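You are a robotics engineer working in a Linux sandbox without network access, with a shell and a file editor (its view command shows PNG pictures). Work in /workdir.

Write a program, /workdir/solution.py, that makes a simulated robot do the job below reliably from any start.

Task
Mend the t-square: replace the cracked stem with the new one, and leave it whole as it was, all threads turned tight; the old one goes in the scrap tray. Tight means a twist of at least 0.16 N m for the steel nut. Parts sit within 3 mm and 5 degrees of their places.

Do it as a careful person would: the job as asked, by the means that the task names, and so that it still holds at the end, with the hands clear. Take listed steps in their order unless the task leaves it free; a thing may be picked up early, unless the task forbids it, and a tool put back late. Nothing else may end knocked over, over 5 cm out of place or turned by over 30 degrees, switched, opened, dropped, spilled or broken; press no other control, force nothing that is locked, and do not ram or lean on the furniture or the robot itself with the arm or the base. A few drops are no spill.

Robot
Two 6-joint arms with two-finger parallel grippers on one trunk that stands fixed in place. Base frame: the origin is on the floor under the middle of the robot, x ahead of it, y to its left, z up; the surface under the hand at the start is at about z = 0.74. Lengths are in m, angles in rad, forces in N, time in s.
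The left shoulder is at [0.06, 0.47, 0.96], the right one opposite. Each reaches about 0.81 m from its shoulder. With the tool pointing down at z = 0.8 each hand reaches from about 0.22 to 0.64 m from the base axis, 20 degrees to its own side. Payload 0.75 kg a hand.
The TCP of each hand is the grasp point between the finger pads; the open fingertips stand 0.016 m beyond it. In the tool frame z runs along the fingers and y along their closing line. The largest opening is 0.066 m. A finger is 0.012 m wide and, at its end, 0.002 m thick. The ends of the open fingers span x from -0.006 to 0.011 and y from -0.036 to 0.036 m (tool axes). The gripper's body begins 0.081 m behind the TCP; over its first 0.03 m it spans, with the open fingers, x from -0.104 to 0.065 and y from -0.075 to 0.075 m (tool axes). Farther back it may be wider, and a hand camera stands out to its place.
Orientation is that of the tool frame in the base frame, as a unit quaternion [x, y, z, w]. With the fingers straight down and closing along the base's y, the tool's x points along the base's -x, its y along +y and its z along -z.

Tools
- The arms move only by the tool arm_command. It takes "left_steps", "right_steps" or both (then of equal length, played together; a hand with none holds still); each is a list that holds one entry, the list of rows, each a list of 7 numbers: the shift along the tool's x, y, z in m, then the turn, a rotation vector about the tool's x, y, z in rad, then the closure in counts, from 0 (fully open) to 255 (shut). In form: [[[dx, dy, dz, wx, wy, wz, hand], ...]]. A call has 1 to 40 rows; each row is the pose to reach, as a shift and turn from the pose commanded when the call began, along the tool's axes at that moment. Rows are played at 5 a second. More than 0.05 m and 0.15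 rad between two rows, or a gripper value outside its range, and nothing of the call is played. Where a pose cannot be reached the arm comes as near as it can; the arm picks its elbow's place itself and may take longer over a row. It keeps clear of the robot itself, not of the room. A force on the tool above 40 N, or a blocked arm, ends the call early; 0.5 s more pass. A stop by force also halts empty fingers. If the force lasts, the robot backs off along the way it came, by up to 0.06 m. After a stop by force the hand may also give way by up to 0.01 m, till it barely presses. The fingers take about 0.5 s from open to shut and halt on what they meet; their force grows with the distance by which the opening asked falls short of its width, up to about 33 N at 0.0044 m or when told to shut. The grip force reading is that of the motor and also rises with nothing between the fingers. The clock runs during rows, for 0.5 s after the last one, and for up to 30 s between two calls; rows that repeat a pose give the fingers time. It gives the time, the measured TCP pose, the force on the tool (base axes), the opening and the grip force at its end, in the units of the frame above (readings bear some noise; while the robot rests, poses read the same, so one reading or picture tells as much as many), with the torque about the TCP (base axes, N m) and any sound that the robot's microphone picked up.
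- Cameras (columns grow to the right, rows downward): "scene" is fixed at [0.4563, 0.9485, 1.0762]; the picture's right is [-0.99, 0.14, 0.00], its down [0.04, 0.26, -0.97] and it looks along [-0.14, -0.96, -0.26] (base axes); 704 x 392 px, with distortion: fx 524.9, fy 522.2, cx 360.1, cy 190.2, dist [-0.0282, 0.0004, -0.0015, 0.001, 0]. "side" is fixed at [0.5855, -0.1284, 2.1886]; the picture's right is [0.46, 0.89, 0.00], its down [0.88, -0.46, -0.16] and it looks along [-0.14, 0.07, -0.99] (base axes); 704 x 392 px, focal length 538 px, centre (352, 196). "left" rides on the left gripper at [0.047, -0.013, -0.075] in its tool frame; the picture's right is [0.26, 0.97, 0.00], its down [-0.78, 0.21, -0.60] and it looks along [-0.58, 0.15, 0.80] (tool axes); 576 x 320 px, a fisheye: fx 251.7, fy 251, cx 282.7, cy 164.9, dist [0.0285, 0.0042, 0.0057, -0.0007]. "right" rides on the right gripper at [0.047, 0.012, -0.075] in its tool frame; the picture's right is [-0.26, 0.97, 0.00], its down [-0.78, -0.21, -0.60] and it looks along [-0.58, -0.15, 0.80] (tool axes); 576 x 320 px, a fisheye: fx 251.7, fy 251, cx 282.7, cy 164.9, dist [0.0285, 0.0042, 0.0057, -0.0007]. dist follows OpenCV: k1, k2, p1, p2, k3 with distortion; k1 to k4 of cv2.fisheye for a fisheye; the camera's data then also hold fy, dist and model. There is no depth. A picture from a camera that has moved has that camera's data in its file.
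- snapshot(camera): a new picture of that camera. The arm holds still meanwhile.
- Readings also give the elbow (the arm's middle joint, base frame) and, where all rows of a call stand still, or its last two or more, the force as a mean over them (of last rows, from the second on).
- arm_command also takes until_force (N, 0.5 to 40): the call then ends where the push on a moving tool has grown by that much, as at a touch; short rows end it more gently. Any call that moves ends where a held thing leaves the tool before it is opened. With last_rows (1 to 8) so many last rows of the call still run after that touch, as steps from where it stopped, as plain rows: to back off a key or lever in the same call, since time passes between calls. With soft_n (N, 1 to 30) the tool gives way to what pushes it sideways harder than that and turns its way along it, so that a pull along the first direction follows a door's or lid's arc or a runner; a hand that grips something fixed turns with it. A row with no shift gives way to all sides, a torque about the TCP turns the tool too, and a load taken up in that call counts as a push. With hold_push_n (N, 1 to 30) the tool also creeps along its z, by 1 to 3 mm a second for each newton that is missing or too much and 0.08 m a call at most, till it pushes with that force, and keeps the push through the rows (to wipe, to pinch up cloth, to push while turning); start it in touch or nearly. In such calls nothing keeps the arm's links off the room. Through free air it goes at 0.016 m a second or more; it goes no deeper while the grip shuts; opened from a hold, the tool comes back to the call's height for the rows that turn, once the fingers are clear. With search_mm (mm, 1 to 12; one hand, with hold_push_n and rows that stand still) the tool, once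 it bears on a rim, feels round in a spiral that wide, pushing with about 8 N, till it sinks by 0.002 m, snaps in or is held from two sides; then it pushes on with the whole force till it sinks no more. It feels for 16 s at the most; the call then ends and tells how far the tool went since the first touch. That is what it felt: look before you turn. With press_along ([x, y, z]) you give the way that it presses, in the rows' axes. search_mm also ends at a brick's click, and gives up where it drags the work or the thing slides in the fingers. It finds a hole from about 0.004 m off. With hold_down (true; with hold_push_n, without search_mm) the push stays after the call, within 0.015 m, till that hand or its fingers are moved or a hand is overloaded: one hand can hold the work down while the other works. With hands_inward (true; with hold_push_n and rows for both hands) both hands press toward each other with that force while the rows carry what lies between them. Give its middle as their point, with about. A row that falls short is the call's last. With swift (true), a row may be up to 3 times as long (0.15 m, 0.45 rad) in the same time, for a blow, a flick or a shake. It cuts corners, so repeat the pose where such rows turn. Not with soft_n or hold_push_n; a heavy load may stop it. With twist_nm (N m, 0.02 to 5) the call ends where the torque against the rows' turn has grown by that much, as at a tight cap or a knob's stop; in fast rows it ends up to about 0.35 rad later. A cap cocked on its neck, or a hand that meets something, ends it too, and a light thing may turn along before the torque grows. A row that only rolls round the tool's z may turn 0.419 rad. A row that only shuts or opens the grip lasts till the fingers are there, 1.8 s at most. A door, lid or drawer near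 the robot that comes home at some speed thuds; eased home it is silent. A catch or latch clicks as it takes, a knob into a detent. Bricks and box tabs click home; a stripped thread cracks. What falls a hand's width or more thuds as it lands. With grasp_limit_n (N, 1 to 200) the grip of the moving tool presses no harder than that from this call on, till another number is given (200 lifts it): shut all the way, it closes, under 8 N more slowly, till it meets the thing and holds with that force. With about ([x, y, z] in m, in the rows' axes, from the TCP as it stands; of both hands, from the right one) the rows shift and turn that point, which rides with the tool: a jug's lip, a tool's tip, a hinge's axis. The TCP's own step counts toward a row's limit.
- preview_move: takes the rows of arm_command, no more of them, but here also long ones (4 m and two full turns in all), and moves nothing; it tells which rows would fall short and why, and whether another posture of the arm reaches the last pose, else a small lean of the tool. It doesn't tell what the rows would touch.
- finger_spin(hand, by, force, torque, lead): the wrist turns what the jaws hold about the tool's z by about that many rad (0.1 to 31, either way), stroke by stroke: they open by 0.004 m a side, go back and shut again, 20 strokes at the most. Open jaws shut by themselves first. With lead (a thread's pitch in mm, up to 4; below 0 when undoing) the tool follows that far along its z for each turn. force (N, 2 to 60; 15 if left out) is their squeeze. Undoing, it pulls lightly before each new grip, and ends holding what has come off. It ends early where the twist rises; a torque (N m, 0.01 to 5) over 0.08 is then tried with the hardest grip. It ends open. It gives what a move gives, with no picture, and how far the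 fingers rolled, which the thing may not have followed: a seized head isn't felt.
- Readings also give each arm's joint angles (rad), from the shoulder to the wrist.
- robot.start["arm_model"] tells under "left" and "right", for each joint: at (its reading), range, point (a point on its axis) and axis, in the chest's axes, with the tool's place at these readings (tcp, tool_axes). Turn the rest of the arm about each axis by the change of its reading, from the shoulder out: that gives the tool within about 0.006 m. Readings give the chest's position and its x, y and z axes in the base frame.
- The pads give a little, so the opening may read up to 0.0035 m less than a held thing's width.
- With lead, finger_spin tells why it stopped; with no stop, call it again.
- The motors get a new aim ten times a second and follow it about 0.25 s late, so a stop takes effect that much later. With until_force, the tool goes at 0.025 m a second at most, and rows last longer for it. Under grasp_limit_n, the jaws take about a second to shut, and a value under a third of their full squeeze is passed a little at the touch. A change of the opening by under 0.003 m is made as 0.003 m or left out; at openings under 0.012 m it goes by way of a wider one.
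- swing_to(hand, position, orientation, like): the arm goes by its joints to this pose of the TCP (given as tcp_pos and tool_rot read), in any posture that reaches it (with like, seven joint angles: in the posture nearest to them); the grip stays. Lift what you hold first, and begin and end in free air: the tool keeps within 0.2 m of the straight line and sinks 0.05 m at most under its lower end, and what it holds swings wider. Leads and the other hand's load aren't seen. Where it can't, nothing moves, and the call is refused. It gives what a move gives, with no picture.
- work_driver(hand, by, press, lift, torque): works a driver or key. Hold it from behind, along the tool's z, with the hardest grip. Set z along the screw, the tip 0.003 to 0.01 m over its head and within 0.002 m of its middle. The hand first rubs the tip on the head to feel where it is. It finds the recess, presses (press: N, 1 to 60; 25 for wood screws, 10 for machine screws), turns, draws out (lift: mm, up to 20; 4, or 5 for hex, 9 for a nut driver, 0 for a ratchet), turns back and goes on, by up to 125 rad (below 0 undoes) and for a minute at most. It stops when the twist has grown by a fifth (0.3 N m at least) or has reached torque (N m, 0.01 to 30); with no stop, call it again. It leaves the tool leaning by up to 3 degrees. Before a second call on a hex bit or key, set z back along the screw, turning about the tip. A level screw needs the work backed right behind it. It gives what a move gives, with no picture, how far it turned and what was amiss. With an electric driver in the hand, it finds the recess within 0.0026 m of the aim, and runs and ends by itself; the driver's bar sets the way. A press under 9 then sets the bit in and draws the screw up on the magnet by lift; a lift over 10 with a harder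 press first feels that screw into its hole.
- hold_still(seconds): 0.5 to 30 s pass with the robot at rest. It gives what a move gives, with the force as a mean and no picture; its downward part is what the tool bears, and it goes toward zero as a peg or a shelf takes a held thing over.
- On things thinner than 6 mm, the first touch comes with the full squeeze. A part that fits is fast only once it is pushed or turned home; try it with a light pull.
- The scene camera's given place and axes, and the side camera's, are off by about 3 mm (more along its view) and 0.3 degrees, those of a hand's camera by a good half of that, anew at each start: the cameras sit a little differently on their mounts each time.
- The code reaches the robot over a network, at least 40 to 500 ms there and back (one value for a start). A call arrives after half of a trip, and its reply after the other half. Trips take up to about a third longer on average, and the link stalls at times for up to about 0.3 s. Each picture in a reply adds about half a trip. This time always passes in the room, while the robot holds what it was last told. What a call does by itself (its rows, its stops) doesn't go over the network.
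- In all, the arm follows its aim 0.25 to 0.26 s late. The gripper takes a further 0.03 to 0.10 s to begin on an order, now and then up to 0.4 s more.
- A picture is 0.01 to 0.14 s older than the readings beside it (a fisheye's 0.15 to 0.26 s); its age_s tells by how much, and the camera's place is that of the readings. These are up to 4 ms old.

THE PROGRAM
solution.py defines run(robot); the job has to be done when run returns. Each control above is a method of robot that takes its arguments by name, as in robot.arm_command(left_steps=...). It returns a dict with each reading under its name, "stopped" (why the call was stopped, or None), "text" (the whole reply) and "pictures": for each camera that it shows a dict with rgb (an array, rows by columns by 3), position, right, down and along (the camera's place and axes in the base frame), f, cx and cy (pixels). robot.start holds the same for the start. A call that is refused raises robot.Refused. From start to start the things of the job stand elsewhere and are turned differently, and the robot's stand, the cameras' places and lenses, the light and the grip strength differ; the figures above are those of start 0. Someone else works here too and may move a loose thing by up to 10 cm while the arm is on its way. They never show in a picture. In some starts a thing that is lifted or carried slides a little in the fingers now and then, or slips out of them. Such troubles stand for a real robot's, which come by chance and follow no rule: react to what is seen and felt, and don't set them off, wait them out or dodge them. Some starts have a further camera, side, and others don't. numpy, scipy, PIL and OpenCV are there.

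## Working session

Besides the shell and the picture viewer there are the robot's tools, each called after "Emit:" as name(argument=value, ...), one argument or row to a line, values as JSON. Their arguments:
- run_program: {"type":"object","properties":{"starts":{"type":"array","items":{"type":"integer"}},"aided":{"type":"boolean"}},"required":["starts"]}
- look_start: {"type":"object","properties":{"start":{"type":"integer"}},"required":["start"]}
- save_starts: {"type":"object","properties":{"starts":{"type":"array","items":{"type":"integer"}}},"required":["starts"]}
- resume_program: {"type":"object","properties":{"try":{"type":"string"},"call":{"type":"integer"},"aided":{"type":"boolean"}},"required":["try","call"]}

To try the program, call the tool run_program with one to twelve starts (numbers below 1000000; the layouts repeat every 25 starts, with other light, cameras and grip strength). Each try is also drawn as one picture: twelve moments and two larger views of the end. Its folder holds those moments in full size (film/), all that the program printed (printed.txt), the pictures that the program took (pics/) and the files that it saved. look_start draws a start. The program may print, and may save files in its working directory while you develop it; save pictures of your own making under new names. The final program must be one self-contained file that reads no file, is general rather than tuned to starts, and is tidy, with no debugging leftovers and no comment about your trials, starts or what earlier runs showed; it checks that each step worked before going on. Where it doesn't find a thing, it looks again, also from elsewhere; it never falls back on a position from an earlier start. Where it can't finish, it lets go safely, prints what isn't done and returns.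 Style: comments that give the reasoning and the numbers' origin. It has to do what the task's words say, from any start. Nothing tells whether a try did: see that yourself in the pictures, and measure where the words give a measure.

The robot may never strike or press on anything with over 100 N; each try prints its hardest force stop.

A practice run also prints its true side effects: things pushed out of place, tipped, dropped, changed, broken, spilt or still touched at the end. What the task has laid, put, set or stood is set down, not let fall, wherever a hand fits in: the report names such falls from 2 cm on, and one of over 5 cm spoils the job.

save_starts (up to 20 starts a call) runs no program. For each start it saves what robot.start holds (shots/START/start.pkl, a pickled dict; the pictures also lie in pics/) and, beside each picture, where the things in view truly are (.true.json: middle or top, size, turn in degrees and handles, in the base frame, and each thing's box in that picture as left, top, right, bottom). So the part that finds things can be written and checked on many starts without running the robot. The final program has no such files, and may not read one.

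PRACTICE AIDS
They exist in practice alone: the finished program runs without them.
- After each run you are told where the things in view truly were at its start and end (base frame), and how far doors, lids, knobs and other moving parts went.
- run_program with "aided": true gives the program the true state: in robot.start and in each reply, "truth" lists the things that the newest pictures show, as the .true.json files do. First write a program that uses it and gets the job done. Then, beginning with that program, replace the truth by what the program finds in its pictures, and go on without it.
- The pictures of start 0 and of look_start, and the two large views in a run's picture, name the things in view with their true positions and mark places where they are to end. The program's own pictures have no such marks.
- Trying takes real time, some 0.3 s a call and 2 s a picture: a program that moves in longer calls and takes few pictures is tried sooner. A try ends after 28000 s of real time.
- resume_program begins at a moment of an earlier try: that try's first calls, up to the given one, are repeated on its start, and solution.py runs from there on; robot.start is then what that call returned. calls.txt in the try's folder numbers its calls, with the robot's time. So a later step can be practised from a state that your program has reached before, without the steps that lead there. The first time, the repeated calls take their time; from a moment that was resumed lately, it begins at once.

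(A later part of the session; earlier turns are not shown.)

```bash
cd /workdir && cat parts/60_eyes.py parts/70_hands.py
```

```text
# ---------------------------------------------------------------- the parts, and looking at them

class Part:
    """A part of the t-square. `place` is its pose on its holder: a Thing, an Arm or the mat (None)."""

    def __init__(self, name, shape, width, holder, place, home=None):
        self.name, self.shape, self.width = name, shape, width
        self.holder, self.place = holder, place
        self.home = place if home is None else home  # its pose on the jig in the whole t-square
        self.sure = True  # its place is so well known that it helps to find its holder
        self.on_studs = home is None
        self.lost = False

    @property
    def known(self):
        return not self.lost and (not isinstance(self.holder, Thing) or self.holder.known)


def leeway(shift, angle, about=(0, 0, 0)):
    """Covariance of a pose in its own axes, from mm and degrees about one of its points."""
    A = carry_over(pose(about))
    return A @ spread(np.array(shift) * MM, np.array(angle) * DEG) @ A.T


class Bench:
    """What is known of the work, and the hand cameras that keep it up to date."""

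    # Shares of the expected edges that show. A third or so lines up with something by chance,
    # and the wider the search, the more; shade and glare hide up to half of them.
    GONE, FOUND, SURE = 0.33, 0.5, 0.62

    CELL = 3 * MM  # of the chart, which covers all that the left hand reaches
    CHART = np.stack(np.meshgrid(np.arange(0.2, 0.7, CELL), np.arange(-0.2, 0.65, CELL), [MAT], indexing="ij"), -1)[:, :, 0]

    def __init__(self, robot):
        self.robot = robot
        self.bare = np.zeros(self.CHART.shape[:2], bool)
        self.left, self.right = Arm(robot, "left"), Arm(robot, "right")
        self.map = Map([self.left, self.right])
        self.jig = self.map.add("setting jig", JIG)
        self.tray = self.map.add("scrap tray", TRAY)
        self.board = self.map.add("spare stem board", BOARD)
        self.things = [self.jig, self.tray, self.board]
        self.old = Part("cracked stem", STEM, STEM_WIDTH, self.jig, pose(UP * STEM_SEAT))
        self.new = Part("new stem", STEM, STEM_WIDTH, self.board, pose(UP * BOARD_SEAT), self.old.home)
        self.strip = Part("clamp strip", STRIP, STRIP_WIDTH, self.jig, pose(UP * STRIP_SEAT))
        self.nuts = [Part(name, NUT, NUT_WIDTH, self.jig, pose((0, y, NUT_SEAT)))
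                     for name, y in (("first nut", -STUD_Y), ("second nut", STUD_Y))]
        self.parts = [self.old, self.new, self.strip] + self.nuts

    def where(self, item):
        if item is None:
            return pose()
        if isinstance(item, Arm):
            return item.tool
        if isinstance(item, Part):
            return self.where(item.holder) @ item.place
        return self.map.pose(item)

    def hand_to(self, part, holder):
        """The part stays where it is, but moves with another holder from now on."""
        part.place = inverse(self.where(holder)) @ self.where(part)
        part.holder, part.sure, part.on_studs = holder, False, False

    def lose(self, part):
        self.hand_to(part, None)
        part.lost = True
        return Setback(f"the {part.name} is not where it was")

    def held_by(self, arm):
        return [part for part in self.parts if part.holder is arm]

    def height_at(self, points, without=()):
        """How high over the mat things stand at these places, and whether tray or board is there."""
        eye = np.r_[points[:, :2].mean(0), MAT + 100]
        rays = unit(np.c_[points[:, :2], np.full(len(points), MAT)] - eye)
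        height, taken = np.zeros(len(points)), np.zeros(len(points), bool)
        for item in self.things + self.parts:
            if item.known and item not in [*without, *self.held_by(self.left), *self.held_by(self.right)]:
                depth = item.shape.hit(pose(-eye) @ self.where(item), rays)[0]
                height = np.maximum(height, 100 + depth * rays[:, 2])
                taken |= np.isfinite(depth) & (item in (self.tray, self.board))
        return height, taken

    # ---- pictures

    def snap(self, arm):
        view = View(self.robot.snapshot(camera=arm.side)["pictures"][arm.side])
        self.map.drift(arm)
        if arm.mount is None:
            # The camera sits some mm off its given place; the fingers' outline shows how.
            arm.mount = inverse(view.pose) @ arm.read
            found = fit(lambda T: finger_edges(view, T, arm.opening), arm.mount, spread(2 * MM, 0.12 * DEG))
            note("mount", found.support, inverse(found.T)[:3, 3] * 1e3)  # DEV
            if found.support > self.FOUND:
                arm.mount = found.T
        view.arm, view.hidden = arm, finger_mask(view, arm.mount, arm.opening)
        return view

    @staticmethod
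    def camera(view):
        """From base axes to those of a picture's camera."""
        return view.arm.mount @ inverse(view.arm.tool)

    def match(self, view, shape, T, covariance, without):
        """Fits a shape (pose and covariance in camera axes) among all else that lies about."""
        others = [(item.shape, self.camera(view) @ self.where(item))
                  for item in self.things + self.parts if item not in without and item.known]
        return fit(lambda T: visible_edges(view, shape, T, others, view.hidden), T, covariance)

    def loaded(self, thing):
        """A thing's shape together with the parts on it, and those parts."""
        riders = [part for part in self.parts if part.holder is thing and part.sure]
        return Group([(thing.shape, pose())] + [(part.shape, part.place) for part in riders]), riders

    def measure(self, view, thing):
        shape, riders = self.loaded(thing)
        T, _, covariance = self.map.expect(view.arm, thing)
        return self.match(view, shape, T, covariance, [thing] + riders)

    def look(self, view, thing):
        """Corrects the map by a picture of a thing. False if it has gone; a poor view tells nothing."""
        found = near = self.measure(view, thing)
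        if near.expected >= 50 and near.support <= self.FOUND:
            covariance = self.map.covariance.copy()
            self.map.loosen(thing, 8 * MM, 2 * DEG)
            self.map.doubt(view.arm, 2 * MM, 1 * DEG, view.arm.q)
            found = self.measure(view, thing)
            if found.support <= self.SURE:
                found, self.map.covariance = near, covariance
        b = inverse(self.where(thing)) @ view.arm.tool  # DEV
        if found.support > self.FOUND and found.count >= 25:
            self.map.correct(view.arm, thing, found)
        a = inverse(self.where(thing)) @ view.arm.tool  # DEV
        note("look", thing.name, "%.2f %d/%d" % (found.support, found.count, found.expected), "WIDE" * (found is not near), gap(b, a)[:3] * 1e3, gap(b, a)[3:] / DEG, "off", view.arm.offset / DEG); keep(view, thing.name, found)  # DEV
        return found.expected < 50 or found.support > self.GONE

    def see(self, view, part, covariance, widen=(1, 3)):
        """Corrects a part's place by a picture; `covariance` is its leeway in its own axes."""
        T = self.camera(view) @ self.where(part)
        A, found = carry_over(T), Fit(T)
        for scale in widen:
            wider = self.match(view, part.shape, T, scale**2 * A @ covariance @ A.T, [part])
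            # A wider search has more chances to fit by luck, so it has to be clearly better.
            if wider.support > found.support + 0.1:
                found = wider
            if found.support > 0.7:
                break
        d = step_of(inverse(T) @ found.T); note("see", part.name, "%.2f %d" % (found.support, found.count), d[:3] * 1e3, d[3:] / DEG, scale); keep(view, part.name, found)  # DEV
        if found.support > self.FOUND:
            part.place = part.place @ inverse(T) @ found.T
        return found.support > self.FOUND

    def chart(self, view):
        """Notes where a picture shows the bare mat: there is table, and nothing stands on it."""
        pixels = view.project(apply(self.camera(view), self.CHART))
        clear = view.inside(pixels) & (view.sample(view.hidden, pixels) == 0)
        self.bare |= clear & (colours_at(view, pixels, clear)[..., 0] > 0.6)

    def candidates(self, view, item):
        """Likely poses of a thing or part anywhere in the picture, but for what the hand hides."""
        pixels = np.stack(np.meshgrid(np.arange(view.width), np.arange(view.height)), -1).reshape(-1, 2)
        view.blocked = view.hidden.copy()
        for part in self.held_by(view.arm):
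            depth = part.shape.hit(view.arm.mount @ part.place, view.rays(pixels))[0]
            view.blocked += np.isfinite(depth).reshape(view.hidden.shape)
        shape = self.loaded(item)[0] if item in self.things else item.shape
        by_colour = shape not in (NUT, STRIP)
        # Whatever is sought has its top between 5 and 55 mm over the mat.
        return likely_poses(view, self.camera(view), shape, MAT + 0.02, by_colour, 4 if by_colour else 12)

    def spot_thing(self, view, thing, final):
        """Searches a whole picture for a thing and puts it on the map, for good if `final`."""
        best = (0, None, None)
        for T in self.candidates(view, thing):
            self.map.sighted(view.arm, thing, T)
            found = self.measure(view, thing)
            note("spot", thing.name, T[:2, 3], "%.0f" % (yaw_of(T) / DEG), "%.2f %d" % (found.support, found.count))  # DEV
            if found.support > (self.SURE if final else self.FOUND) and found.count >= 60:
                best = max(best, (found.count * found.support, found, T), key=lambda entry: entry[0])
        score, found, T = best
        if score:
            self.map.sighted(view.arm, thing, T)
            if final:
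                self.map.correct(view.arm, thing, found)
            keep(view, thing.name, found)  # DEV
        return score > 0

    def spot_part(self, view, part):
        """Searches a whole picture for a part that may lie anywhere, and not quite level."""
        best, camera, top = (0, None), self.camera(view), part.shape.points[:, 2].max()
        eye, middle = inverse(camera)[:3, 3], part.shape.points.mean(0)
        twins = [other for other in self.parts if other.shape is part.shape and other is not part and other.known]
        for T in self.candidates(view, part):
            # The picture gives its line of sight; the part lies where that first meets a support.
            sight = apply(T, middle * [1, 1, 0]) - eye
            for height in np.arange(0.05, -0.001, -0.002):
                place = eye + sight * (MAT + height + top - eye[2]) / sight[2]
                T = pose(place - UP * top, T[:3, :3]) @ pose(-middle * [1, 1, 0])
                if self.support(part, T) > height - MM:
                    break
            if any(np.linalg.norm(apply(self.where(twin), middle) - apply(T, middle)) < 0.015 for twin in twins):
                continue
            A = carry_over(camera @ T)
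            found = self.match(view, part.shape, camera @ T, A @ leeway((4, 4, 4), (4, 4, 3), middle) @ A.T, [part])
            T = inverse(camera) @ found.T
            note("spot", part.name, T[:3, 3], "%.0f" % (yaw_of(T) / DEG), "%.2f %d" % (found.support, found.count), height, self.support(part, T))  # DEV
            if found.support > self.SURE and found.count >= 25 and T[2, 3] > MAT + self.support(part, T) - 6 * MM:
                best = max(best, (found.count * found.support, T), key=lambda entry: entry[0])
                keep(view, part.name, found)  # DEV
        score, T = best
        if score:
            # The strip looks the same from both ends; it will have turned the lesser way.
            flipped = part is self.strip and T[:3, 0] @ part.place[:3, 0] < 0
            part.place = T @ flat_pose(0, 0, 0, np.pi * flipped)
        return score > 0

    def support(self, part, T):
        """The height of what a part at T would lie on: the highest under a fifth of its rim."""
        return np.percentile(self.height_at(apply(T, part.shape.points[::3]), [part])[0], 80)


# ---------------------------------------------------------------- finding, taking and setting down

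def pinch(point, facing, lean, depth):
    """The tool with its pads at a point and its tips `depth` beyond, leaning back from `facing`."""
    axes = turn(UP * facing) @ turn((0, -lean, 0)) @ downward(0)
    return pose(point, axes) @ pose((-3 * MM, 0, depth - TIP))  # the tip's middle is 3 mm off the TCP


class Hands(Bench):
    """The moves that every step is made of."""

    CLEAR = 0.09  # with the TCP this high over the mat, the fingertips pass over everything
    ROOM = 0.015  # the jaws open this much wider than a part
    SPARE = 0.008  # reach kept in hand for what a closer look may change

    def travel(self, arm, T):
        """To a pose by way of the clear height."""
        now, level = arm.tool, max(MAT + self.CLEAR, T[2, 3])
        if np.linalg.norm(now[:2, 3] - T[:2, 3]) < 0.008 and abs(wrap(heading(now) - heading(T))) < 0.2:
            return arm.go(T, speed=0.06)
        ways = [raised(now, min(level, MAT + self.CLEAR) - now[2, 3])] if now[2, 3] < MAT + self.CLEAR - 0.005 else []
        arm.go(*ways, raised(T, level - T[2, 3]), T)

    def check(self, arm, *things):
        """Takes a picture and makes sure by it that things are where they were."""
        view = self.snap(arm)
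        for thing in things:
            if thing is self.tray:  # its thin walls look alike, so it is never taken as well known
                self.map.loosen(thing, 5 * MM, 1.5 * DEG)
            if not self.look(view, thing):
                thing.known = False
                raise Setback(f"the {thing.name} is not where it was")
        return view

    # ---- searching

    def look_out(self, point, height):
        """Takes the nearer hand to where its camera sees a point of the mat; None if it cannot."""
        arm, other = (self.left, self.right) if point[1] > -0.1 else (self.right, self.left)
        out = unit(np.r_[point - arm.chain.shoulder[:2], 0])
        # A held stem would swing far, so with one the hand keeps its heading.
        carrying = any(part.shape is STEM for part in self.held_by(arm))
        R = arm.tool[:3, :3] if carrying else downward(np.arctan2(out[1], out[0]) / 2)
        # The camera is 75 mm over the TCP and 47 mm behind it. Below the fingers its view is
        # free, around 20 degrees ahead of straight down.
        behind = unit(R[:, 0] * [1, 1, 0]) * (np.tan(20 * DEG) * (height + 0.075) - 0.047)
        for back in np.arange(0, 0.2, 0.02):
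            T = pose(np.r_[point, MAT + height] + behind - back * out, R)
            if T[0, 3] > 0.22 and arm.reaches(T, 0.015):
                if np.linalg.norm((T - other.tool)[:2, 3]) < 0.25 and not self.held_by(other):
                    self.stand_by(other)
                self.travel(arm, T)
                return self.snap(arm)
        return None

    def stand_by(self, arm):
        """Takes a hand out of the other's way, to its own side."""
        self.travel(arm, pose((0.34, np.sign(arm.chain.shoulder[1]) * 0.3, MAT + 0.2), downward(0)))

    def find(self, item, near=None):
        """Searches for a lost thing or part: around a point first, then all over the table."""
        thing = item in self.things
        middle = lambda: apply(self.where(item), item.shape.points.mean(0))[:2]
        near = middle() if near is None else np.array(near)
        # A nut has to be some 25 pixels wide to be told from other things.
        height = 0.24 if thing or item.shape is STEM else 0.11
        around = [near + 0.09 * np.array([np.cos(a), np.sin(a)]) for a in np.arange(6) * np.pi / 3]
        table = [np.array([x, y]) for x in np.arange(0.34, 0.7, 1.1 * height) for y in np.arange(-0.45, 0.46, 0.15)]
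        for point in [near] + around + sorted(table, key=lambda p: np.linalg.norm(p - near)):
            # What one picture shows has to show again in a second, aimed straight at it.
            for final in (False, True):
                view = self.look_out(point, height * (0.85 if final else 1))
                if view is None:
                    break
                if not thing and self.jig.known:
                    self.jig.known = self.look(view, self.jig)
                if not (self.spot_thing(view, item, final) if thing else self.spot_part(view, item)):
                    break
                point = middle()
            else:
                if thing:
                    item.known = True
                else:
                    item.lost = False
                return
        raise Setback(f"the {item.name} is nowhere to be seen")

    # ---- taking

    @staticmethod
    def holds(arm, part):
        # The pads give, so the opening reads up to 3.5 mm less than the width.
        return -3.5 * MM < arm.opening - part.width < 1.5 * MM

    def see_lying(self, view, part):
        """Where a part lies. What has fallen or been moved (no holder) may not lie level."""
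        middle = part.shape.points.mean(0)
        free = leeway(3, 2, middle) if part.holder is None else leeway((2, 2, 0.5), (0.3, 0.3, 2), middle)
        if not self.see(view, part, free):
            raise self.lose(part)

    def see_held(self, view, part):
        """Where a held part is in the fingers: it can slide and swivel between the pads."""
        A = carry_over(inverse(part.place) @ pose(UP * 0.012))
        free = spread(np.array([1.5, 0.5, 1.5]) * MM, np.array([1, 3, 0.7]) * DEG)
        if not self.holds(view.arm, part) or not self.see(view, part, A @ free @ A.T, (1, 3, 8)):
            raise Setback(f"the {part.name} has slipped in the fingers")

    def gripping(self, part, grip):
        """The tool's pose for a grip (in the part's axes), kept off what lies beside the part."""
        T = self.where(part) @ grip
        tips = apply(T, [(x * MM, side * (part.width / 2 + y * MM), TIP + 0.7 * MM)
                         for x in (-2.6, 3, 8.4) for y in (3, 7, 11) for side in (1, -1)])
        return raised(T, max(0, (MAT + self.height_at(tips, [part])[0] - tips[:, 2]).max() + 0.3 * MM))

    def choose(self, arm, part, grips):
        """The first of some grips that the arm reaches and that leaves the fingers room."""
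        for grip in grips:
            T = self.gripping(part, grip)
            if (T[2, 3] - (self.where(part) @ grip)[2, 3] < 4.5 * MM
                    and all(arm.reaches(raised(T, up), self.SPARE / 2) for up in (0, 0.05))):
                return grip
        return None

    def shut_on(self, arm, part):
        arm.jaws(0)
        if not self.holds(arm, part):
            raise Setback(f"the fingers did not get hold of the {part.name}")

    def take_over(self, arm, part, grip):
        """Notes that the part is in the hand. The pads have drawn it to their middle and in line."""
        self.hand_to(part, arm)
        part.place = nudge(step_of(part.place @ grip) * [1, 0, 1, 1, 1, 0]) @ inverse(grip)

    def take(self, arm, part, grips):
        """Picks a part up by one of some grips, and lifts it straight till it is above the studs."""
        if part.holder is not arm:
            grip = self.choose(arm, part, grips)
            if grip is None:
                raise Setback(f"the {arm.side} hand cannot get at the {part.name}")
            self.travel(arm, raised(self.gripping(part, grip), 0.035))
            arm.jaws(part.width + self.ROOM)
            for _ in range(2):  # once from above, once with the fingers around it
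                self.see_lying(self.check(arm, part.holder or self.jig), part)
                part.sure = False
                if arm.tool[2, 3] > self.gripping(part, grip)[2, 3] + 0.01:
                    arm.go(self.gripping(part, grip), speed=0.04)
            arm.settle(self.gripping(part, grip))
            rep(arm, "at " + part.name, self.where(part))  # DEV
            self.shut_on(arm, part)
            self.take_over(arm, part, grip)
        self.lift(arm, part)

    def lift(self, arm, part):
        rise = MAT + STUD_TOP + 0.012 - self.where(part)[2, 3]
        if rise > 0.003:
            arm.go(raised(arm.tool, rise), speed=0.04)
        self.see_held(self.check(arm, self.jig) if arm is self.left else self.snap(arm), part)

    # ---- setting down

    def level(self, part, position):
        """A level pose at a position, turned as the part is now."""
        return flat_pose(*position, yaw_of(self.where(part)))

    def free_place(self, arm, part):
        """The nearest pose at which the held part can lie flat, with room for the fingers around it."""
        height, taken = (a.reshape(self.bare.shape) for a in self.height_at(self.CHART.reshape(-1, 3)))
        unknown = ~self.bare & (height < MM)
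        distance = lambda to: self.CELL * cv2.distanceTransform((~to).astype(np.uint8), cv2.DIST_L2, 3)
        home, spots = self.where(self.jig) @ part.home, []
        # On the jig's plate a part stays in view of the studs, which is worth a longer way.
        for base, extra in ((PLATE_TOP, 0), (0, 0.06)):
            free = ((distance(taken | (np.abs(height - base) > MM)) > 0.006) & (distance(height > base + MM) > 0.022)
                    & ((distance(unknown) > 0.012) | (base > 0)))
            cells = np.argwhere(free[::2, ::2]) * 2
            for quarter in (0, 1, -1) if part is self.strip else (0,):
                yaw = yaw_of(self.where(part)) + quarter * np.pi / 2
                rim = np.rint(apply(flat_pose(0, 0, 0, yaw), part.shape.points[::3])[:, :2] / self.CELL).astype(int)
                rows, columns = np.clip(cells[:, None] + rim, 0, np.array(free.shape) - 1).T
                for place in self.CHART[tuple(cells[free[rows, columns].all(0)].T)]:
                    spots.append((np.linalg.norm((place - home[:3, 3])[:2]) + extra + 0.01 * abs(quarter), place + UP * base, yaw))
        too_far = np.inf
        for _, place, yaw in sorted(spots, key=lambda entry: entry[0]):
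            T, out = flat_pose(*place, yaw), np.linalg.norm((place - arm.chain.shoulder)[:2])
            if out < too_far:
                if all(arm.reaches(raised(T, up) @ inverse(part.place), 2 * self.SPARE) for up in (0, 0.06)):
                    return T
                too_far = max(out, 0.55)
        raise Setback(f"there is no free place for the {part.name}")

    def set_aside(self, arm, part):
        T = self.free_place(arm, part)
        holder = self.jig if T[2, 3] > MAT + MM else None
        spot = inverse(self.where(holder)) @ T
        at = lambda gap: raised(self.where(holder) @ spot, gap) @ inverse(part.place)
        arm.go(at(self.where(part)[2, 3] - T[2, 3]))
        if holder is None:
            self.check(arm, self.tray, self.jig)
        arm.go(at(0.012), speed=0.1)
        self.see_held(self.check(arm, self.jig), part)
        for push in (1.0, 1.5, 2.0, 2.5):
            arm.go(at(-push * MM), speed=0.02, free=push == 1.0)
            if self.where(part)[2, 3] < T[2, 3] + 1.0 * MM:
                break
        rep(arm, "set down", T)  # DEV
        self.release(arm, part, holder, spot[2, 3])
        arm.go(raised(arm.tool, 0.035), speed=0.08)
        self.see_lying(self.check(arm, self.jig), part)
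        part.sure = True

    def release(self, arm, part, holder, height):
        """Opens the jaws over a support, at `height` in its holder's axes."""
        arm.jaws(part.width + 0.012)
        self.hand_to(part, holder)
        part.place = flat_pose(*part.place[:2, 3], height, yaw_of(part.place))

    def put_on(self, arm, part, seat):
        """Threads the held part's holes over the studs, lowers it to a height and lets go."""
        def at(height):
            T = self.where(self.jig) @ pose(np.r_[part.home[:2, 3], height])
            return (self.level(part, T[:3, 3]) if part in self.nuts else T) @ inverse(part.place)

        def sunk():
            self.see_held(self.check(arm, self.jig), part)
            S = inverse(self.where(self.jig) @ pose(np.r_[part.home[:2, 3], STUD_TOP])) @ self.where(part); note("   over studs", S[:3, 3] * 1e3, turn_of(S[:3, :3]) / DEG, arm.reply["left_force"])  # DEV
            return MAT + STUD_TOP - self.where(part)[2, 3]

        arm.go(at(STUD_TOP + 0.012))
        for _ in range(8):
            sunk()
            arm.go(at(STUD_TOP + 4.5 * MM), speed=0.03)
            arm.settle(at(STUD_TOP + 4.5 * MM), height=2.2 * MM, point=part.place[:3, 3])
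            sunk()
            arm.feel_down(at(STUD_TOP), part.place[:3, 3], 4 * MM)
            depth = sunk()
            if depth < 2 * MM:
                arm.feel_down(at(STUD_TOP - depth), part.place[:3, 3], 3.5 * MM, stir=1.6 * MM)
                depth = sunk()
            if 0.8 * MM < depth < 2 * MM:
                arm.feel_down(at(STUD_TOP - depth), part.place[:3, 3], 3 * MM)
                depth = sunk()
            if depth > 2 * MM:
                break
            arm.go(raised(arm.tool, 0.01), speed=0.04)
        else:
            raise Setback(f"the {part.name} did not go over the studs")
        for _ in range(6):
            height = self.where(part)[2, 3] - MAT
            if height < seat + 1.0 * MM:
                break
            arm.go(at(max(seat - 1.0 * MM, height - 8 * MM)), speed=0.025, free=False)
            rep(arm, "lowering", self.where(self.jig))  # DEV
        sunk()
        self.release(arm, part, self.jig, seat)
        part.place, part.on_studs = pose(np.r_[part.home[:2, 3], seat]), True

    def recover(self):
        """After a setback: makes sure what the hands still hold, and lifts them clear."""
        for arm in (self.left, self.right):
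            for part in self.held_by(arm):
                arm.jaws(0)
                if not self.holds(arm, part):
                    self.lose(part)
            if not self.held_by(arm) and arm.closure == 255:
                arm.jaws(max(arm.opening + 0.012, 0.03))
            rise = MAT + self.CLEAR - arm.tool[2, 3]
            if rise > 0.003:
                # Straight up by the joints, which also works with the wrist wound to its end.
                arm.follow(arm.line(arm.aim, arm.aim + np.linalg.solve(arm.true_pose(arm.aim)[1], np.r_[UP * rise, 0, 0, 0]), 0.05))
```

```bash
cd /workdir && cat parts/80_job.py; cat res.py show.py lg.py cp.py lag3.py
```

```text
# ---------------------------------------------------------------- the job

class Job(Hands):
    STROKE = 5.8  # the last joint's range is 6.1 rad
    THREAD = 6 * MM  # a nut rises this far before it is free, 1 mm a turn
    TRIES = 6

    def __init__(self, robot):
        super().__init__(robot)
        self.slid = pose()  # how far the jig has been drawn from where it stood

    # ---- getting ready

    def survey(self):
        """Measures the arms' play in free air and finds jig, tray and board."""
        for arm in (self.right, self.left):
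            arm.go(pose((0.34, np.sign(arm.chain.shoulder[1]) * 0.23, MAT + 0.28), downward(0)))
            arm.measure_play()
        for thing, y in ((self.jig, 0.05), (self.tray, 0.3), (self.board, -0.3)):
            if not thing.known:
                self.find(thing, (0.47, y))
        # Once both hands have seen the jig, each knows where the other is.
        for point in ((0.42, -0.15), (0.36, 0.35), (0.36, 0.1)):
            view = self.look_out(np.array(point), 0.24)
            self.look(view, self.jig)
            self.chart(view)

    def find_all(self):
        for item in self.things + self.parts:
            if not (item.known or item in self.parts and not item.lost):
                self.find(item)

    def in_reach(self, jig, spare):
        """Whether the left hand gets to both nuts upright, as it must to turn them."""
        places = [apply(jig, nut.home[:3, 3] + UP * up) for nut in self.nuts for up in (0.02, 0.05)]
        return all(self.left.reaches(pose(place, downward(0)), spare) for place in places)

    def bring_jig_near(self):
        """Draws the jig nearer if a nut is out of reach, by the least that will do."""
        jig = self.where(self.jig)
        if self.in_reach(jig, self.SPARE):
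            return
        # Drawn sideways at its head, a plate turns about a point 0.7 of its length away.
        pivot = pose((0.21, 0, 0))
        moves = sorted(((a, x, y) for a in np.arange(-24, 25, 2) * DEG for x in np.arange(-0.1, 0.101, 0.01)
                        for y in np.arange(-0.06, 0.061, 0.01)), key=lambda m: np.hypot(0.21 * m[0], 2 * np.hypot(*m[1:])))
        rim = Shape([box(-47, 327, -102, 102, 0, 1, "plate")]).points  # the plate and 12 mm around it
        for move in moves:
            at = lambda share: jig @ pivot @ flat_pose(share * move[1], share * move[2], 0, share * move[0]) @ inverse(pivot)
            if (self.in_reach(at(1), 2 * self.SPARE)
                    and not any(self.height_at(apply(at(share), rim))[1].any() for share in (0.5, 1))):
                return self.slide_jig(at(1))
        raise Setback("the nuts are out of reach")

    def slide_jig(self, goal):
        """Takes the jig by the two stop blocks at the near end of the head and slides it along the mat."""
        arm, jig = self.left, self.jig
        for part in self.held_by(arm):
            self.set_aside(arm, part)
        goal = inverse(self.where(jig)) @ goal
        grips = [pinch((0, side * 0.058, PLATE_TOP + 4 * MM), -side * np.pi / 2, lean * DEG, 1.5 * MM)
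                 for lean in (0, 10, 20, 30) for side in (-1, 1)]
        grip = next((grip for grip in grips if all(arm.reaches(raised(self.where(jig) @ T @ grip, up), self.SPARE)
                                                   for T in (pose(), goal) for up in (0, 0.07))), None)
        if grip is None:
            raise Setback("the setting jig is out of reach")
        self.travel(arm, raised(self.where(jig) @ grip, 0.035))
        arm.jaws(OPENING)
        for _ in range(2):
            self.check(arm, jig)
            arm.go(self.where(jig) @ grip, speed=0.04)
        arm.settle(self.where(jig) @ grip)
        arm.jaws(0)
        if abs(arm.opening - 0.053) > 0.003:  # the blocks' outer faces are 54 mm apart
            raise Setback("the fingers did not get hold of the setting jig")
        self.check(arm, jig)
        goal = self.where(jig) @ goal
        for _ in range(4):
            before = self.where(jig)
            hold, way = inverse(before) @ arm.tool, gap(before, goal)
            note("slide", way[:2] * 1e3, way[5] / DEG, arm.reply["left_force"], arm.reply["left_ft_torque"], tr("setting jig"))  # DEV
            if np.linalg.norm(way[:2]) < 1.5 * MM and abs(way[5]) < 1.5 * DEG:
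                break
            arm.go(goal @ hold, speed=0.025, free=False)
            self.map.move(jig, arm.tool @ inverse(hold))
            self.map.loosen(jig, 3 * MM, 2 * DEG)
            self.check(arm, jig)
            self.slid = self.where(jig) @ inverse(before) @ self.slid
        arm.jaws(OPENING)
        arm.go(raised(arm.tool, 0.04), speed=0.06)
        self.map.loosen(jig, 1 * MM, 1 * DEG)
        self.check(arm, jig)

    def put_jig_back(self):
        if np.abs(self.slid - pose()).max() > 0:
            self.slide_jig(inverse(self.slid) @ self.where(self.jig))

    # ---- the nuts

    def nut_grips(self, nut):
        """Upright on its axis, the tips 3.5 mm over its underside, the wrist turned as little as will do."""
        straight = self.left.bearing(self.where(nut)) - yaw_of(self.where(nut))
        return [pose(UP * (TIP + 3.5 * MM), downward(straight + a * DEG)) for a in (0, 30, -30, 60, -60, 90)]

    def grip_on_stud(self, nut, start):
        """Winds the open hand to `start` and takes a nut on its stud. Gives its rise over the seat."""
        arm = self.left
        over = lambda: pose(self.where(nut)[:3, 3] + UP * (TIP + 3.5 * MM), downward(heading(arm.tool)))
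        away = np.linalg.norm((over() - arm.tool)[:3, 3]) > 0.008
        if away:
            self.travel(arm, raised(self.where(nut) @ self.nut_grips(nut)[0], 0.025))
        arm.jaws(NUT_WIDTH + 0.012)
        arm.wind(start)
        if away:
            self.check(arm, self.jig)
            arm.go(over(), speed=0.04)
        nut.sure = False
        self.map.loosen(self.jig, 0.7 * MM, 0.3 * DEG)  # turning a nut may shift the jig a little
        seen = self.see(self.check(arm, self.jig), nut, leeway((0.3, 0.3, 1), 0.3))
        rise = float(np.clip((nut.place - nut.home)[2, 3], 0, self.THREAD))
        nut.place = raised(nut.home, rise)
        arm.settle(over(), height=2 * MM)
        arm.jaws(0)
        if not self.holds(arm, nut):
            raise Setback(f"the fingers did not get hold of the {nut.name}") if seen else self.lose(nut)
        return rise

    def remove_nut(self, nut):
        arm, risen, stroke = self.left, 0.0, self.STROKE / (2 * np.pi) * MM
        for _ in range(14):
            if not nut.on_studs:
                break
            rise = self.grip_on_stud(nut, self.STROKE / 2)
            arm.roll(-self.STROKE)
            nut.place = raised(nut.home, min(rise + stroke, self.THREAD))
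            # The turns count only as far as the pictures show that the nut has followed.
            risen = np.clip(risen, rise - MM, rise + MM) + stroke
            note("undo", rise * 1e3, risen * 1e3, tr("steel nut"))  # DEV
            if risen > self.THREAD + 0.8 * MM:
                self.take_over(arm, nut, pose(UP * (TIP + 3.5 * MM), downward(heading(arm.tool) - yaw_of(self.where(nut)))))
        else:
            raise Setback(f"the {nut.name} does not come off")
        self.take(arm, nut, self.nut_grips(nut))
        arm.wind(0)
        self.set_aside(arm, nut)

    def fit_nut(self, nut):
        arm = self.left
        if not nut.on_studs:
            self.take(arm, nut, self.nut_grips(nut))
            self.put_on(arm, nut, NUT_SEAT + self.THREAD)
        for _ in range(14):
            rise = self.grip_on_stud(nut, -self.STROKE / 2)
            # The stop on twist comes late in fast rows, so the last turns are made at half speed.
            free = arm.roll(self.STROKE, rate=0.4 if rise > 1.8 * MM else 0.2, twist_nm=0.1)
            turned = arm.rolled + self.STROKE / 2
            rise -= turned / (2 * np.pi) * MM
            nut.place = raised(nut.home, max(rise, 0))
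            rep(arm, "stroke to %.2f" % (rise * 1e3), self.where(self.jig)); note(tr("steel nut"))  # DEV
            if not free and rise > 2 * MM:
                arm.roll(-min(turned + 0.2, self.STROKE))  # it binds well above its seat: ease it back
            elif not free and turned < self.STROKE - 0.7 and self.tighten(arm):
                break
        else:
            raise Setback(f"the {nut.name} did not come tight")
        arm.jaws(NUT_WIDTH + 0.012)
        arm.go(raised(arm.tool, 0.03))
        self.confirm(nut, 1.5 * MM)

    @staticmethod
    def tighten(arm):
        """Turns a seated nut on in small steps; True if it took more than the 0.16 N m asked for.

        The reading holds about 0.04 N m of the wrist's own friction and 0.025 of noise, so the
        mean of two has to reach 0.28. If the pads slip first, 0.23 still leaves a margin.
        """
        twists, best = [0.0], 0.0
        for _ in range(13):
            arm.roll(0.05)
            twists.append(arm.reply[arm.side + "_ft_torque"][2])
            best = max(best, np.mean(twists[-2:]))
            if best > 0.28:
                break
        note("tighten", twists, tr("steel nut"))  # DEV
        return best > 0.23

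    def confirm(self, part, within):
        """Makes sure by a picture that a part sits down on its seat."""
        if not self.see(self.check(self.left, self.jig), part, leeway((0.5, 0.5, 2), (2, 1, 0.5))):
            raise self.lose(part)
        note("confirm", part.name, (part.place - part.home)[:3, 3] * 1e3)  # DEV
        if np.abs((part.place - part.home)[:3, 3]).max() > within:
            raise Setback(f"the {part.name} is not down on its seat")
        part.place, part.sure = part.home, True

    # ---- strip and stems

    def strip_grips(self):
        """Across the strip's middle, the tips 2.5 mm over its underside, the wrist least turned at the jig."""
        straight = self.left.bearing(self.where(self.jig)) - yaw_of(self.where(self.jig))
        facings = sorted((np.pi / 2, -np.pi / 2), key=lambda a: abs(wrap(a - straight)))
        return [pinch((0, 0, 2.5 * MM), a, lean * DEG, 0) for lean in (0, 12) for a in facings]

    def remove_strip(self):
        self.take(self.left, self.strip, self.strip_grips())
        self.set_aside(self.left, self.strip)

    def fit_strip(self):
        self.take(self.left, self.strip, self.strip_grips())
        self.put_on(self.left, self.strip, STRIP_SEAT)
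        self.left.go(raised(self.left.tool, 0.035), speed=0.08)
        self.confirm(self.strip, 2.5 * MM)

    def head_grips(self):
        """Across the shank just behind the head, from where the camera sees both holes.

        The tips go 2 mm past the underside, and the hand leans as far as it must to reach the seat.
        """
        grips = [pinch((49 * MM, 0, STEM_HEIGHT / 2), 0, lean * DEG, 5.5 * MM) for lean in (8, 13, 18, 23)]
        seat = self.where(self.jig) @ self.old.home
        return [grip for grip in grips[:-1] if self.left.reaches(raised(seat, 0.04) @ grip, 0.012)] + grips[-1:]

    def scrap_old_stem(self):
        arm, stem = self.left, self.old
        self.take(arm, stem, self.head_grips())
        # The tail points away from the robot, and the stem's middle goes to the tray's.
        way = 0 if np.cos(yaw_of(self.where(self.tray))) > 0 else np.pi
        at = lambda height: self.where(self.tray) @ flat_pose(0, 0, height, way) @ pose((-0.134, 0, 0)) @ inverse(stem.place)
        # The fingertips stand out below the stem, so it is let go 5 mm over the tray's floor.
        for height, speed in ((0.065, 0.15), (0.04, 0.08), (0.016, 0.05)):
            arm.go(at(height), speed=speed)
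            self.see_held(self.check(arm, self.tray), stem)
        arm.go(at(0.009), speed=0.02)
        rep(arm, "in tray"); note(tr("cracked stem"))  # DEV
        self.release(arm, stem, self.tray, 4 * MM)
        arm.go(raised(arm.tool, 0.12), speed=0.1)
        self.see_lying(self.check(arm, self.tray), stem)
        if (np.abs(apply(stem.place, STEM.points)) > [0.182, 0.067, 0.02]).any():
            raise Setback("the cracked stem does not lie inside the scrap tray")

    def hand_over(self):
        """The right hand fetches the new stem by its tail and holds it out for the left."""
        left, right, stem = self.left, self.right, self.new
        grip = self.head_grips()[0]
        meeting = flat_pose(0.42, 0.15, MAT + 0.07, -np.pi / 2)  # both arms reach it with room to spare
        self.travel(left, pose((0, 0.08, 0.08)) @ meeting @ grip)
        left.jaws(OPENING)
        # Leaning back by 20 degrees, the hand keeps clear of the left one and sees the whole stem.
        self.take(right, stem, [pinch((along * MM, 0, STEM_HEIGHT / 2), np.pi, 20 * DEG, 5.5 * MM) for along in (252, 270, 212)])
        right.go(self.level(stem, np.r_[self.where(stem)[:2, 3], meeting[2, 3]]) @ inverse(stem.place), meeting @ inverse(stem.place))
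        self.see_held(self.snap(right), stem)
        place = stem.place
        for height, shift, angle in ((0.05, 8, 3), (0.02, 2, 1), (0, 1, 1)):
            T = raised(self.where(stem) @ grip, height)
            left.go(T, speed=0.08 if height else 0.04)
            if not self.see(self.snap(left), stem, leeway(shift, angle, (0.08, 0, 0))):
                stem.place = place
                raise Setback("the left hand does not see the new stem")
        left.settle(self.where(stem) @ grip)
        self.shut_on(left, stem)
        self.take_over(left, stem, grip)
        right.jaws(OPENING)
        right.go(raised(right.tool, 0.04))
        self.stand_by(right)

    def fit_new_stem(self):
        arm, stem = self.left, self.new
        if stem.holder is self.right or stem.holder is not arm and self.choose(arm, stem, self.head_grips()) is None:
            self.hand_over()
        self.take(arm, stem, self.head_grips())
        self.put_on(arm, stem, STEM_SEAT)
        arm.go(raised(arm.tool, 0.045), speed=0.08)
        self.confirm(stem, 2.5 * MM)

    # ---- the whole

    def steps(self):
        first, second = self.nuts
        return [("take off the first nut", lambda: self.remove_nut(first)),
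                ("take off the second nut", lambda: self.remove_nut(second)),
                ("take off the clamp strip", self.remove_strip),
                ("lay the cracked stem in the scrap tray", self.scrap_old_stem),
                ("fit the new stem", self.fit_new_stem),
                ("fit the clamp strip", self.fit_strip),
                ("screw the first nut tight", lambda: self.fit_nut(first)),
                ("screw the second nut tight", lambda: self.fit_nut(second))]

    def attempt(self, *actions):
        """Does some actions in a row, and all of them again after a setback. True once they are done."""
        for tries in range(self.TRIES):
            try:
                if tries:
                    self.recover()
                for action in actions:
                    action()
                return True
            except (Setback, self.robot.Refused) as setback:
                print(f"setback: {setback}")
                note("SETBACK", setback)  # DEV
        return False

    def let_go(self):
        """Sets down whatever is still held, and takes both hands away."""
        for arm in (self.left, self.right):
            for part in self.held_by(arm):
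                rest = self.support(part, self.where(part))
                arm.go(raised(arm.tool, MAT + rest + 2 * MM - self.where(part)[2, 3]), speed=0.04, free=False)
                self.release(arm, part, None, MAT + rest)
            self.stand_by(arm)
            arm.jaws(OPENING)

    def work(self):
        undone = self.steps()
        resumed = hasattr(self, "step"); undone = undone[getattr(self, "step", 0):]  # DEV
        if resumed: self.survey = lambda: None  # DEV
        if self.attempt(self.survey):
            self.__dict__.pop("survey", None); self.step = 8 - len(undone); checkpoint(self, "s%d" % self.step)  # DEV
            while undone and self.attempt(self.find_all, self.bring_jig_near, undone[0][1]):
                undone.pop(0)
                self.step = 8 - len(undone); checkpoint(self, "s%d" % self.step)  # DEV
        missing = [name for name, _ in undone]
        if not self.attempt(self.let_go if undone else self.find_all, self.put_jig_back):
            missing.append("put the setting jig back")
        if not self.attempt(self.let_go):
            missing.append("take the hands away")
        print("not done: " + "; ".join(missing) if missing else "the t-square is mended")


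def run(robot):
    Job(robot).work()
import sys,base64,zlib,pickletools,re
d,name=sys.argv[1:3]
b=open(f'/workdir/runs/{d}/cp_{name}.pkl','rb').read()
open('/workdir/solution.py','a').write('\nRESUME=%r\n'%base64.b64encode(zlib.compress(b)).decode())
print([l for l in open(f'/workdir/runs/{d}/notes.txt') if l.strip().endswith('checkpoint '+name)])
from dev import *
K=keeps(sys.argv[1]); s=float(sys.argv[2]); ns=[int(x) for x in sys.argv[3:]]
ns=[min(K,key=lambda k:abs(k-n)) for n in ns]
cv2.imwrite('v/a.png',tile([label(shown(K[n],s),n) for n in ns],3 if s<=1 else 2))
import pickle,numpy as np,sys,glob
np.set_printoptions(precision=1,suppress=True,linewidth=220)
L=pickle.load(open(sorted(glob.glob(f'/workdir/runs/{sys.argv[1]}*/log.pkl'))[0],'rb'))
side=sys.argv[2]; rs=[tuple(map(int,a.split('-'))) for a in sys.argv[3:]]
for n,a,k,r in L:
    if any(x<=n<=y for x,y in rs):
        if a=='snapshot': print(n,'snap'); continue
        rows=k.get(side+'_steps',[[]])[0]
        print(n,len(rows),np.array(rows[-1])*[1e3,1e3,1e3,57.3,57.3,57.3,1] if rows else '',r['time'],np.array(r[side+'_tcp_pos'])*1e3,'q',np.array(r[side+'_joint angles'])[[0,1,3,4,5,6]]*57.3,r[side+'_gripper_width'],r[side+'_force'],r[side+'_ft_torque'][2],[l[:90] for l in r['text'].split('\n') if not l.startswith(('left','right','chest','time','taken'))] or '')
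from dev import *
import io
class U(pickle.Unpickler):
    def persistent_load(s,k): return None if k=='SPY' else globals()[k]
def load(run,name): return U(open(sorted(glob.glob(f'/workdir/runs/{run}*/cp_{name}.pkl'))[0],'rb')).load()[1]
if __name__=='__main__':
    j=load(sys.argv[1],sys.argv[2])
    for a in (j.left,j.right): print(a.side,'play',a.play*1e3,'sag',a.sag*1e3,a.chain.low/DEG,a.chain.high/DEG)
    cv2.imwrite('v/a.png',(j.bare[::-1,::-1]*255).astype(np.uint8))
from lag2 import *
import os
if os.path.exists('/tmp/ser.pkl'): SS=pickle.load(open('/tmp/ser.pkl','rb'))
else:
    SS=[series(r) for r in ['016']+['015_start%d'%s for s in (0,2,8,11,12,13)]]; pickle.dump(SS,open('/tmp/ser.pkl','wb'))
def ev(qs,qp,q0n,R):
    E=[[],[],[]]; Eo=[[],[],[]]
    for S in SS:
        for j in range(3):
            x=np.array([0,[2.5,11,6][j]])*1e-3; P=np.diag([10,[1.5,4,3][j]])**2*1e-6; play=[3,9.5,6][j]*1e-3; slack=0
            for k,(n,kind,c0,cs,q0,q1,w) in enumerate(S):
                if kind!='move': continue
                d=np.diff(np.r_[c0[j],cs[:,j]]); d=d[np.abs(d)>4e-4]
                big=np.abs(q1-q0)[:3].max()
                P=P+np.diag([(qs*big)**2+q0n**2,(qp*big)**2])
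                if not len(d): continue
                way=np.sign(d[-1]); H=np.array([1,way]); z=cs[-1,j]-q1[j]
                off=c0[j]-q0[j]-slack
                if k>12 and big<0.08: E[j].append(z-H@x); Eo[j].append(z-off-way*play)
                slack=way*play if abs(q1[j]-q0[j])>3e-3 else np.clip(z-off,-play,play)
                K=P@H/(H@P@H+R**2); x=x+K*(z-H@x); P=P-np.outer(K,H@P)
    f=lambda E:np.array([[np.percentile(np.abs(e),p)*1e3 for p in (50,90)] for e in E]).ravel()
    return f(E),f(Eo)
print('old',ev(0,0,0,3e-3)[1])
for qs in (.005,.015,.04):
  for qp in (.002,.008):
    for q0 in (.3e-3,1e-3,2e-3): print(qs,qp,q0,ev(qs,qp,q0,3e-3)[0])
```

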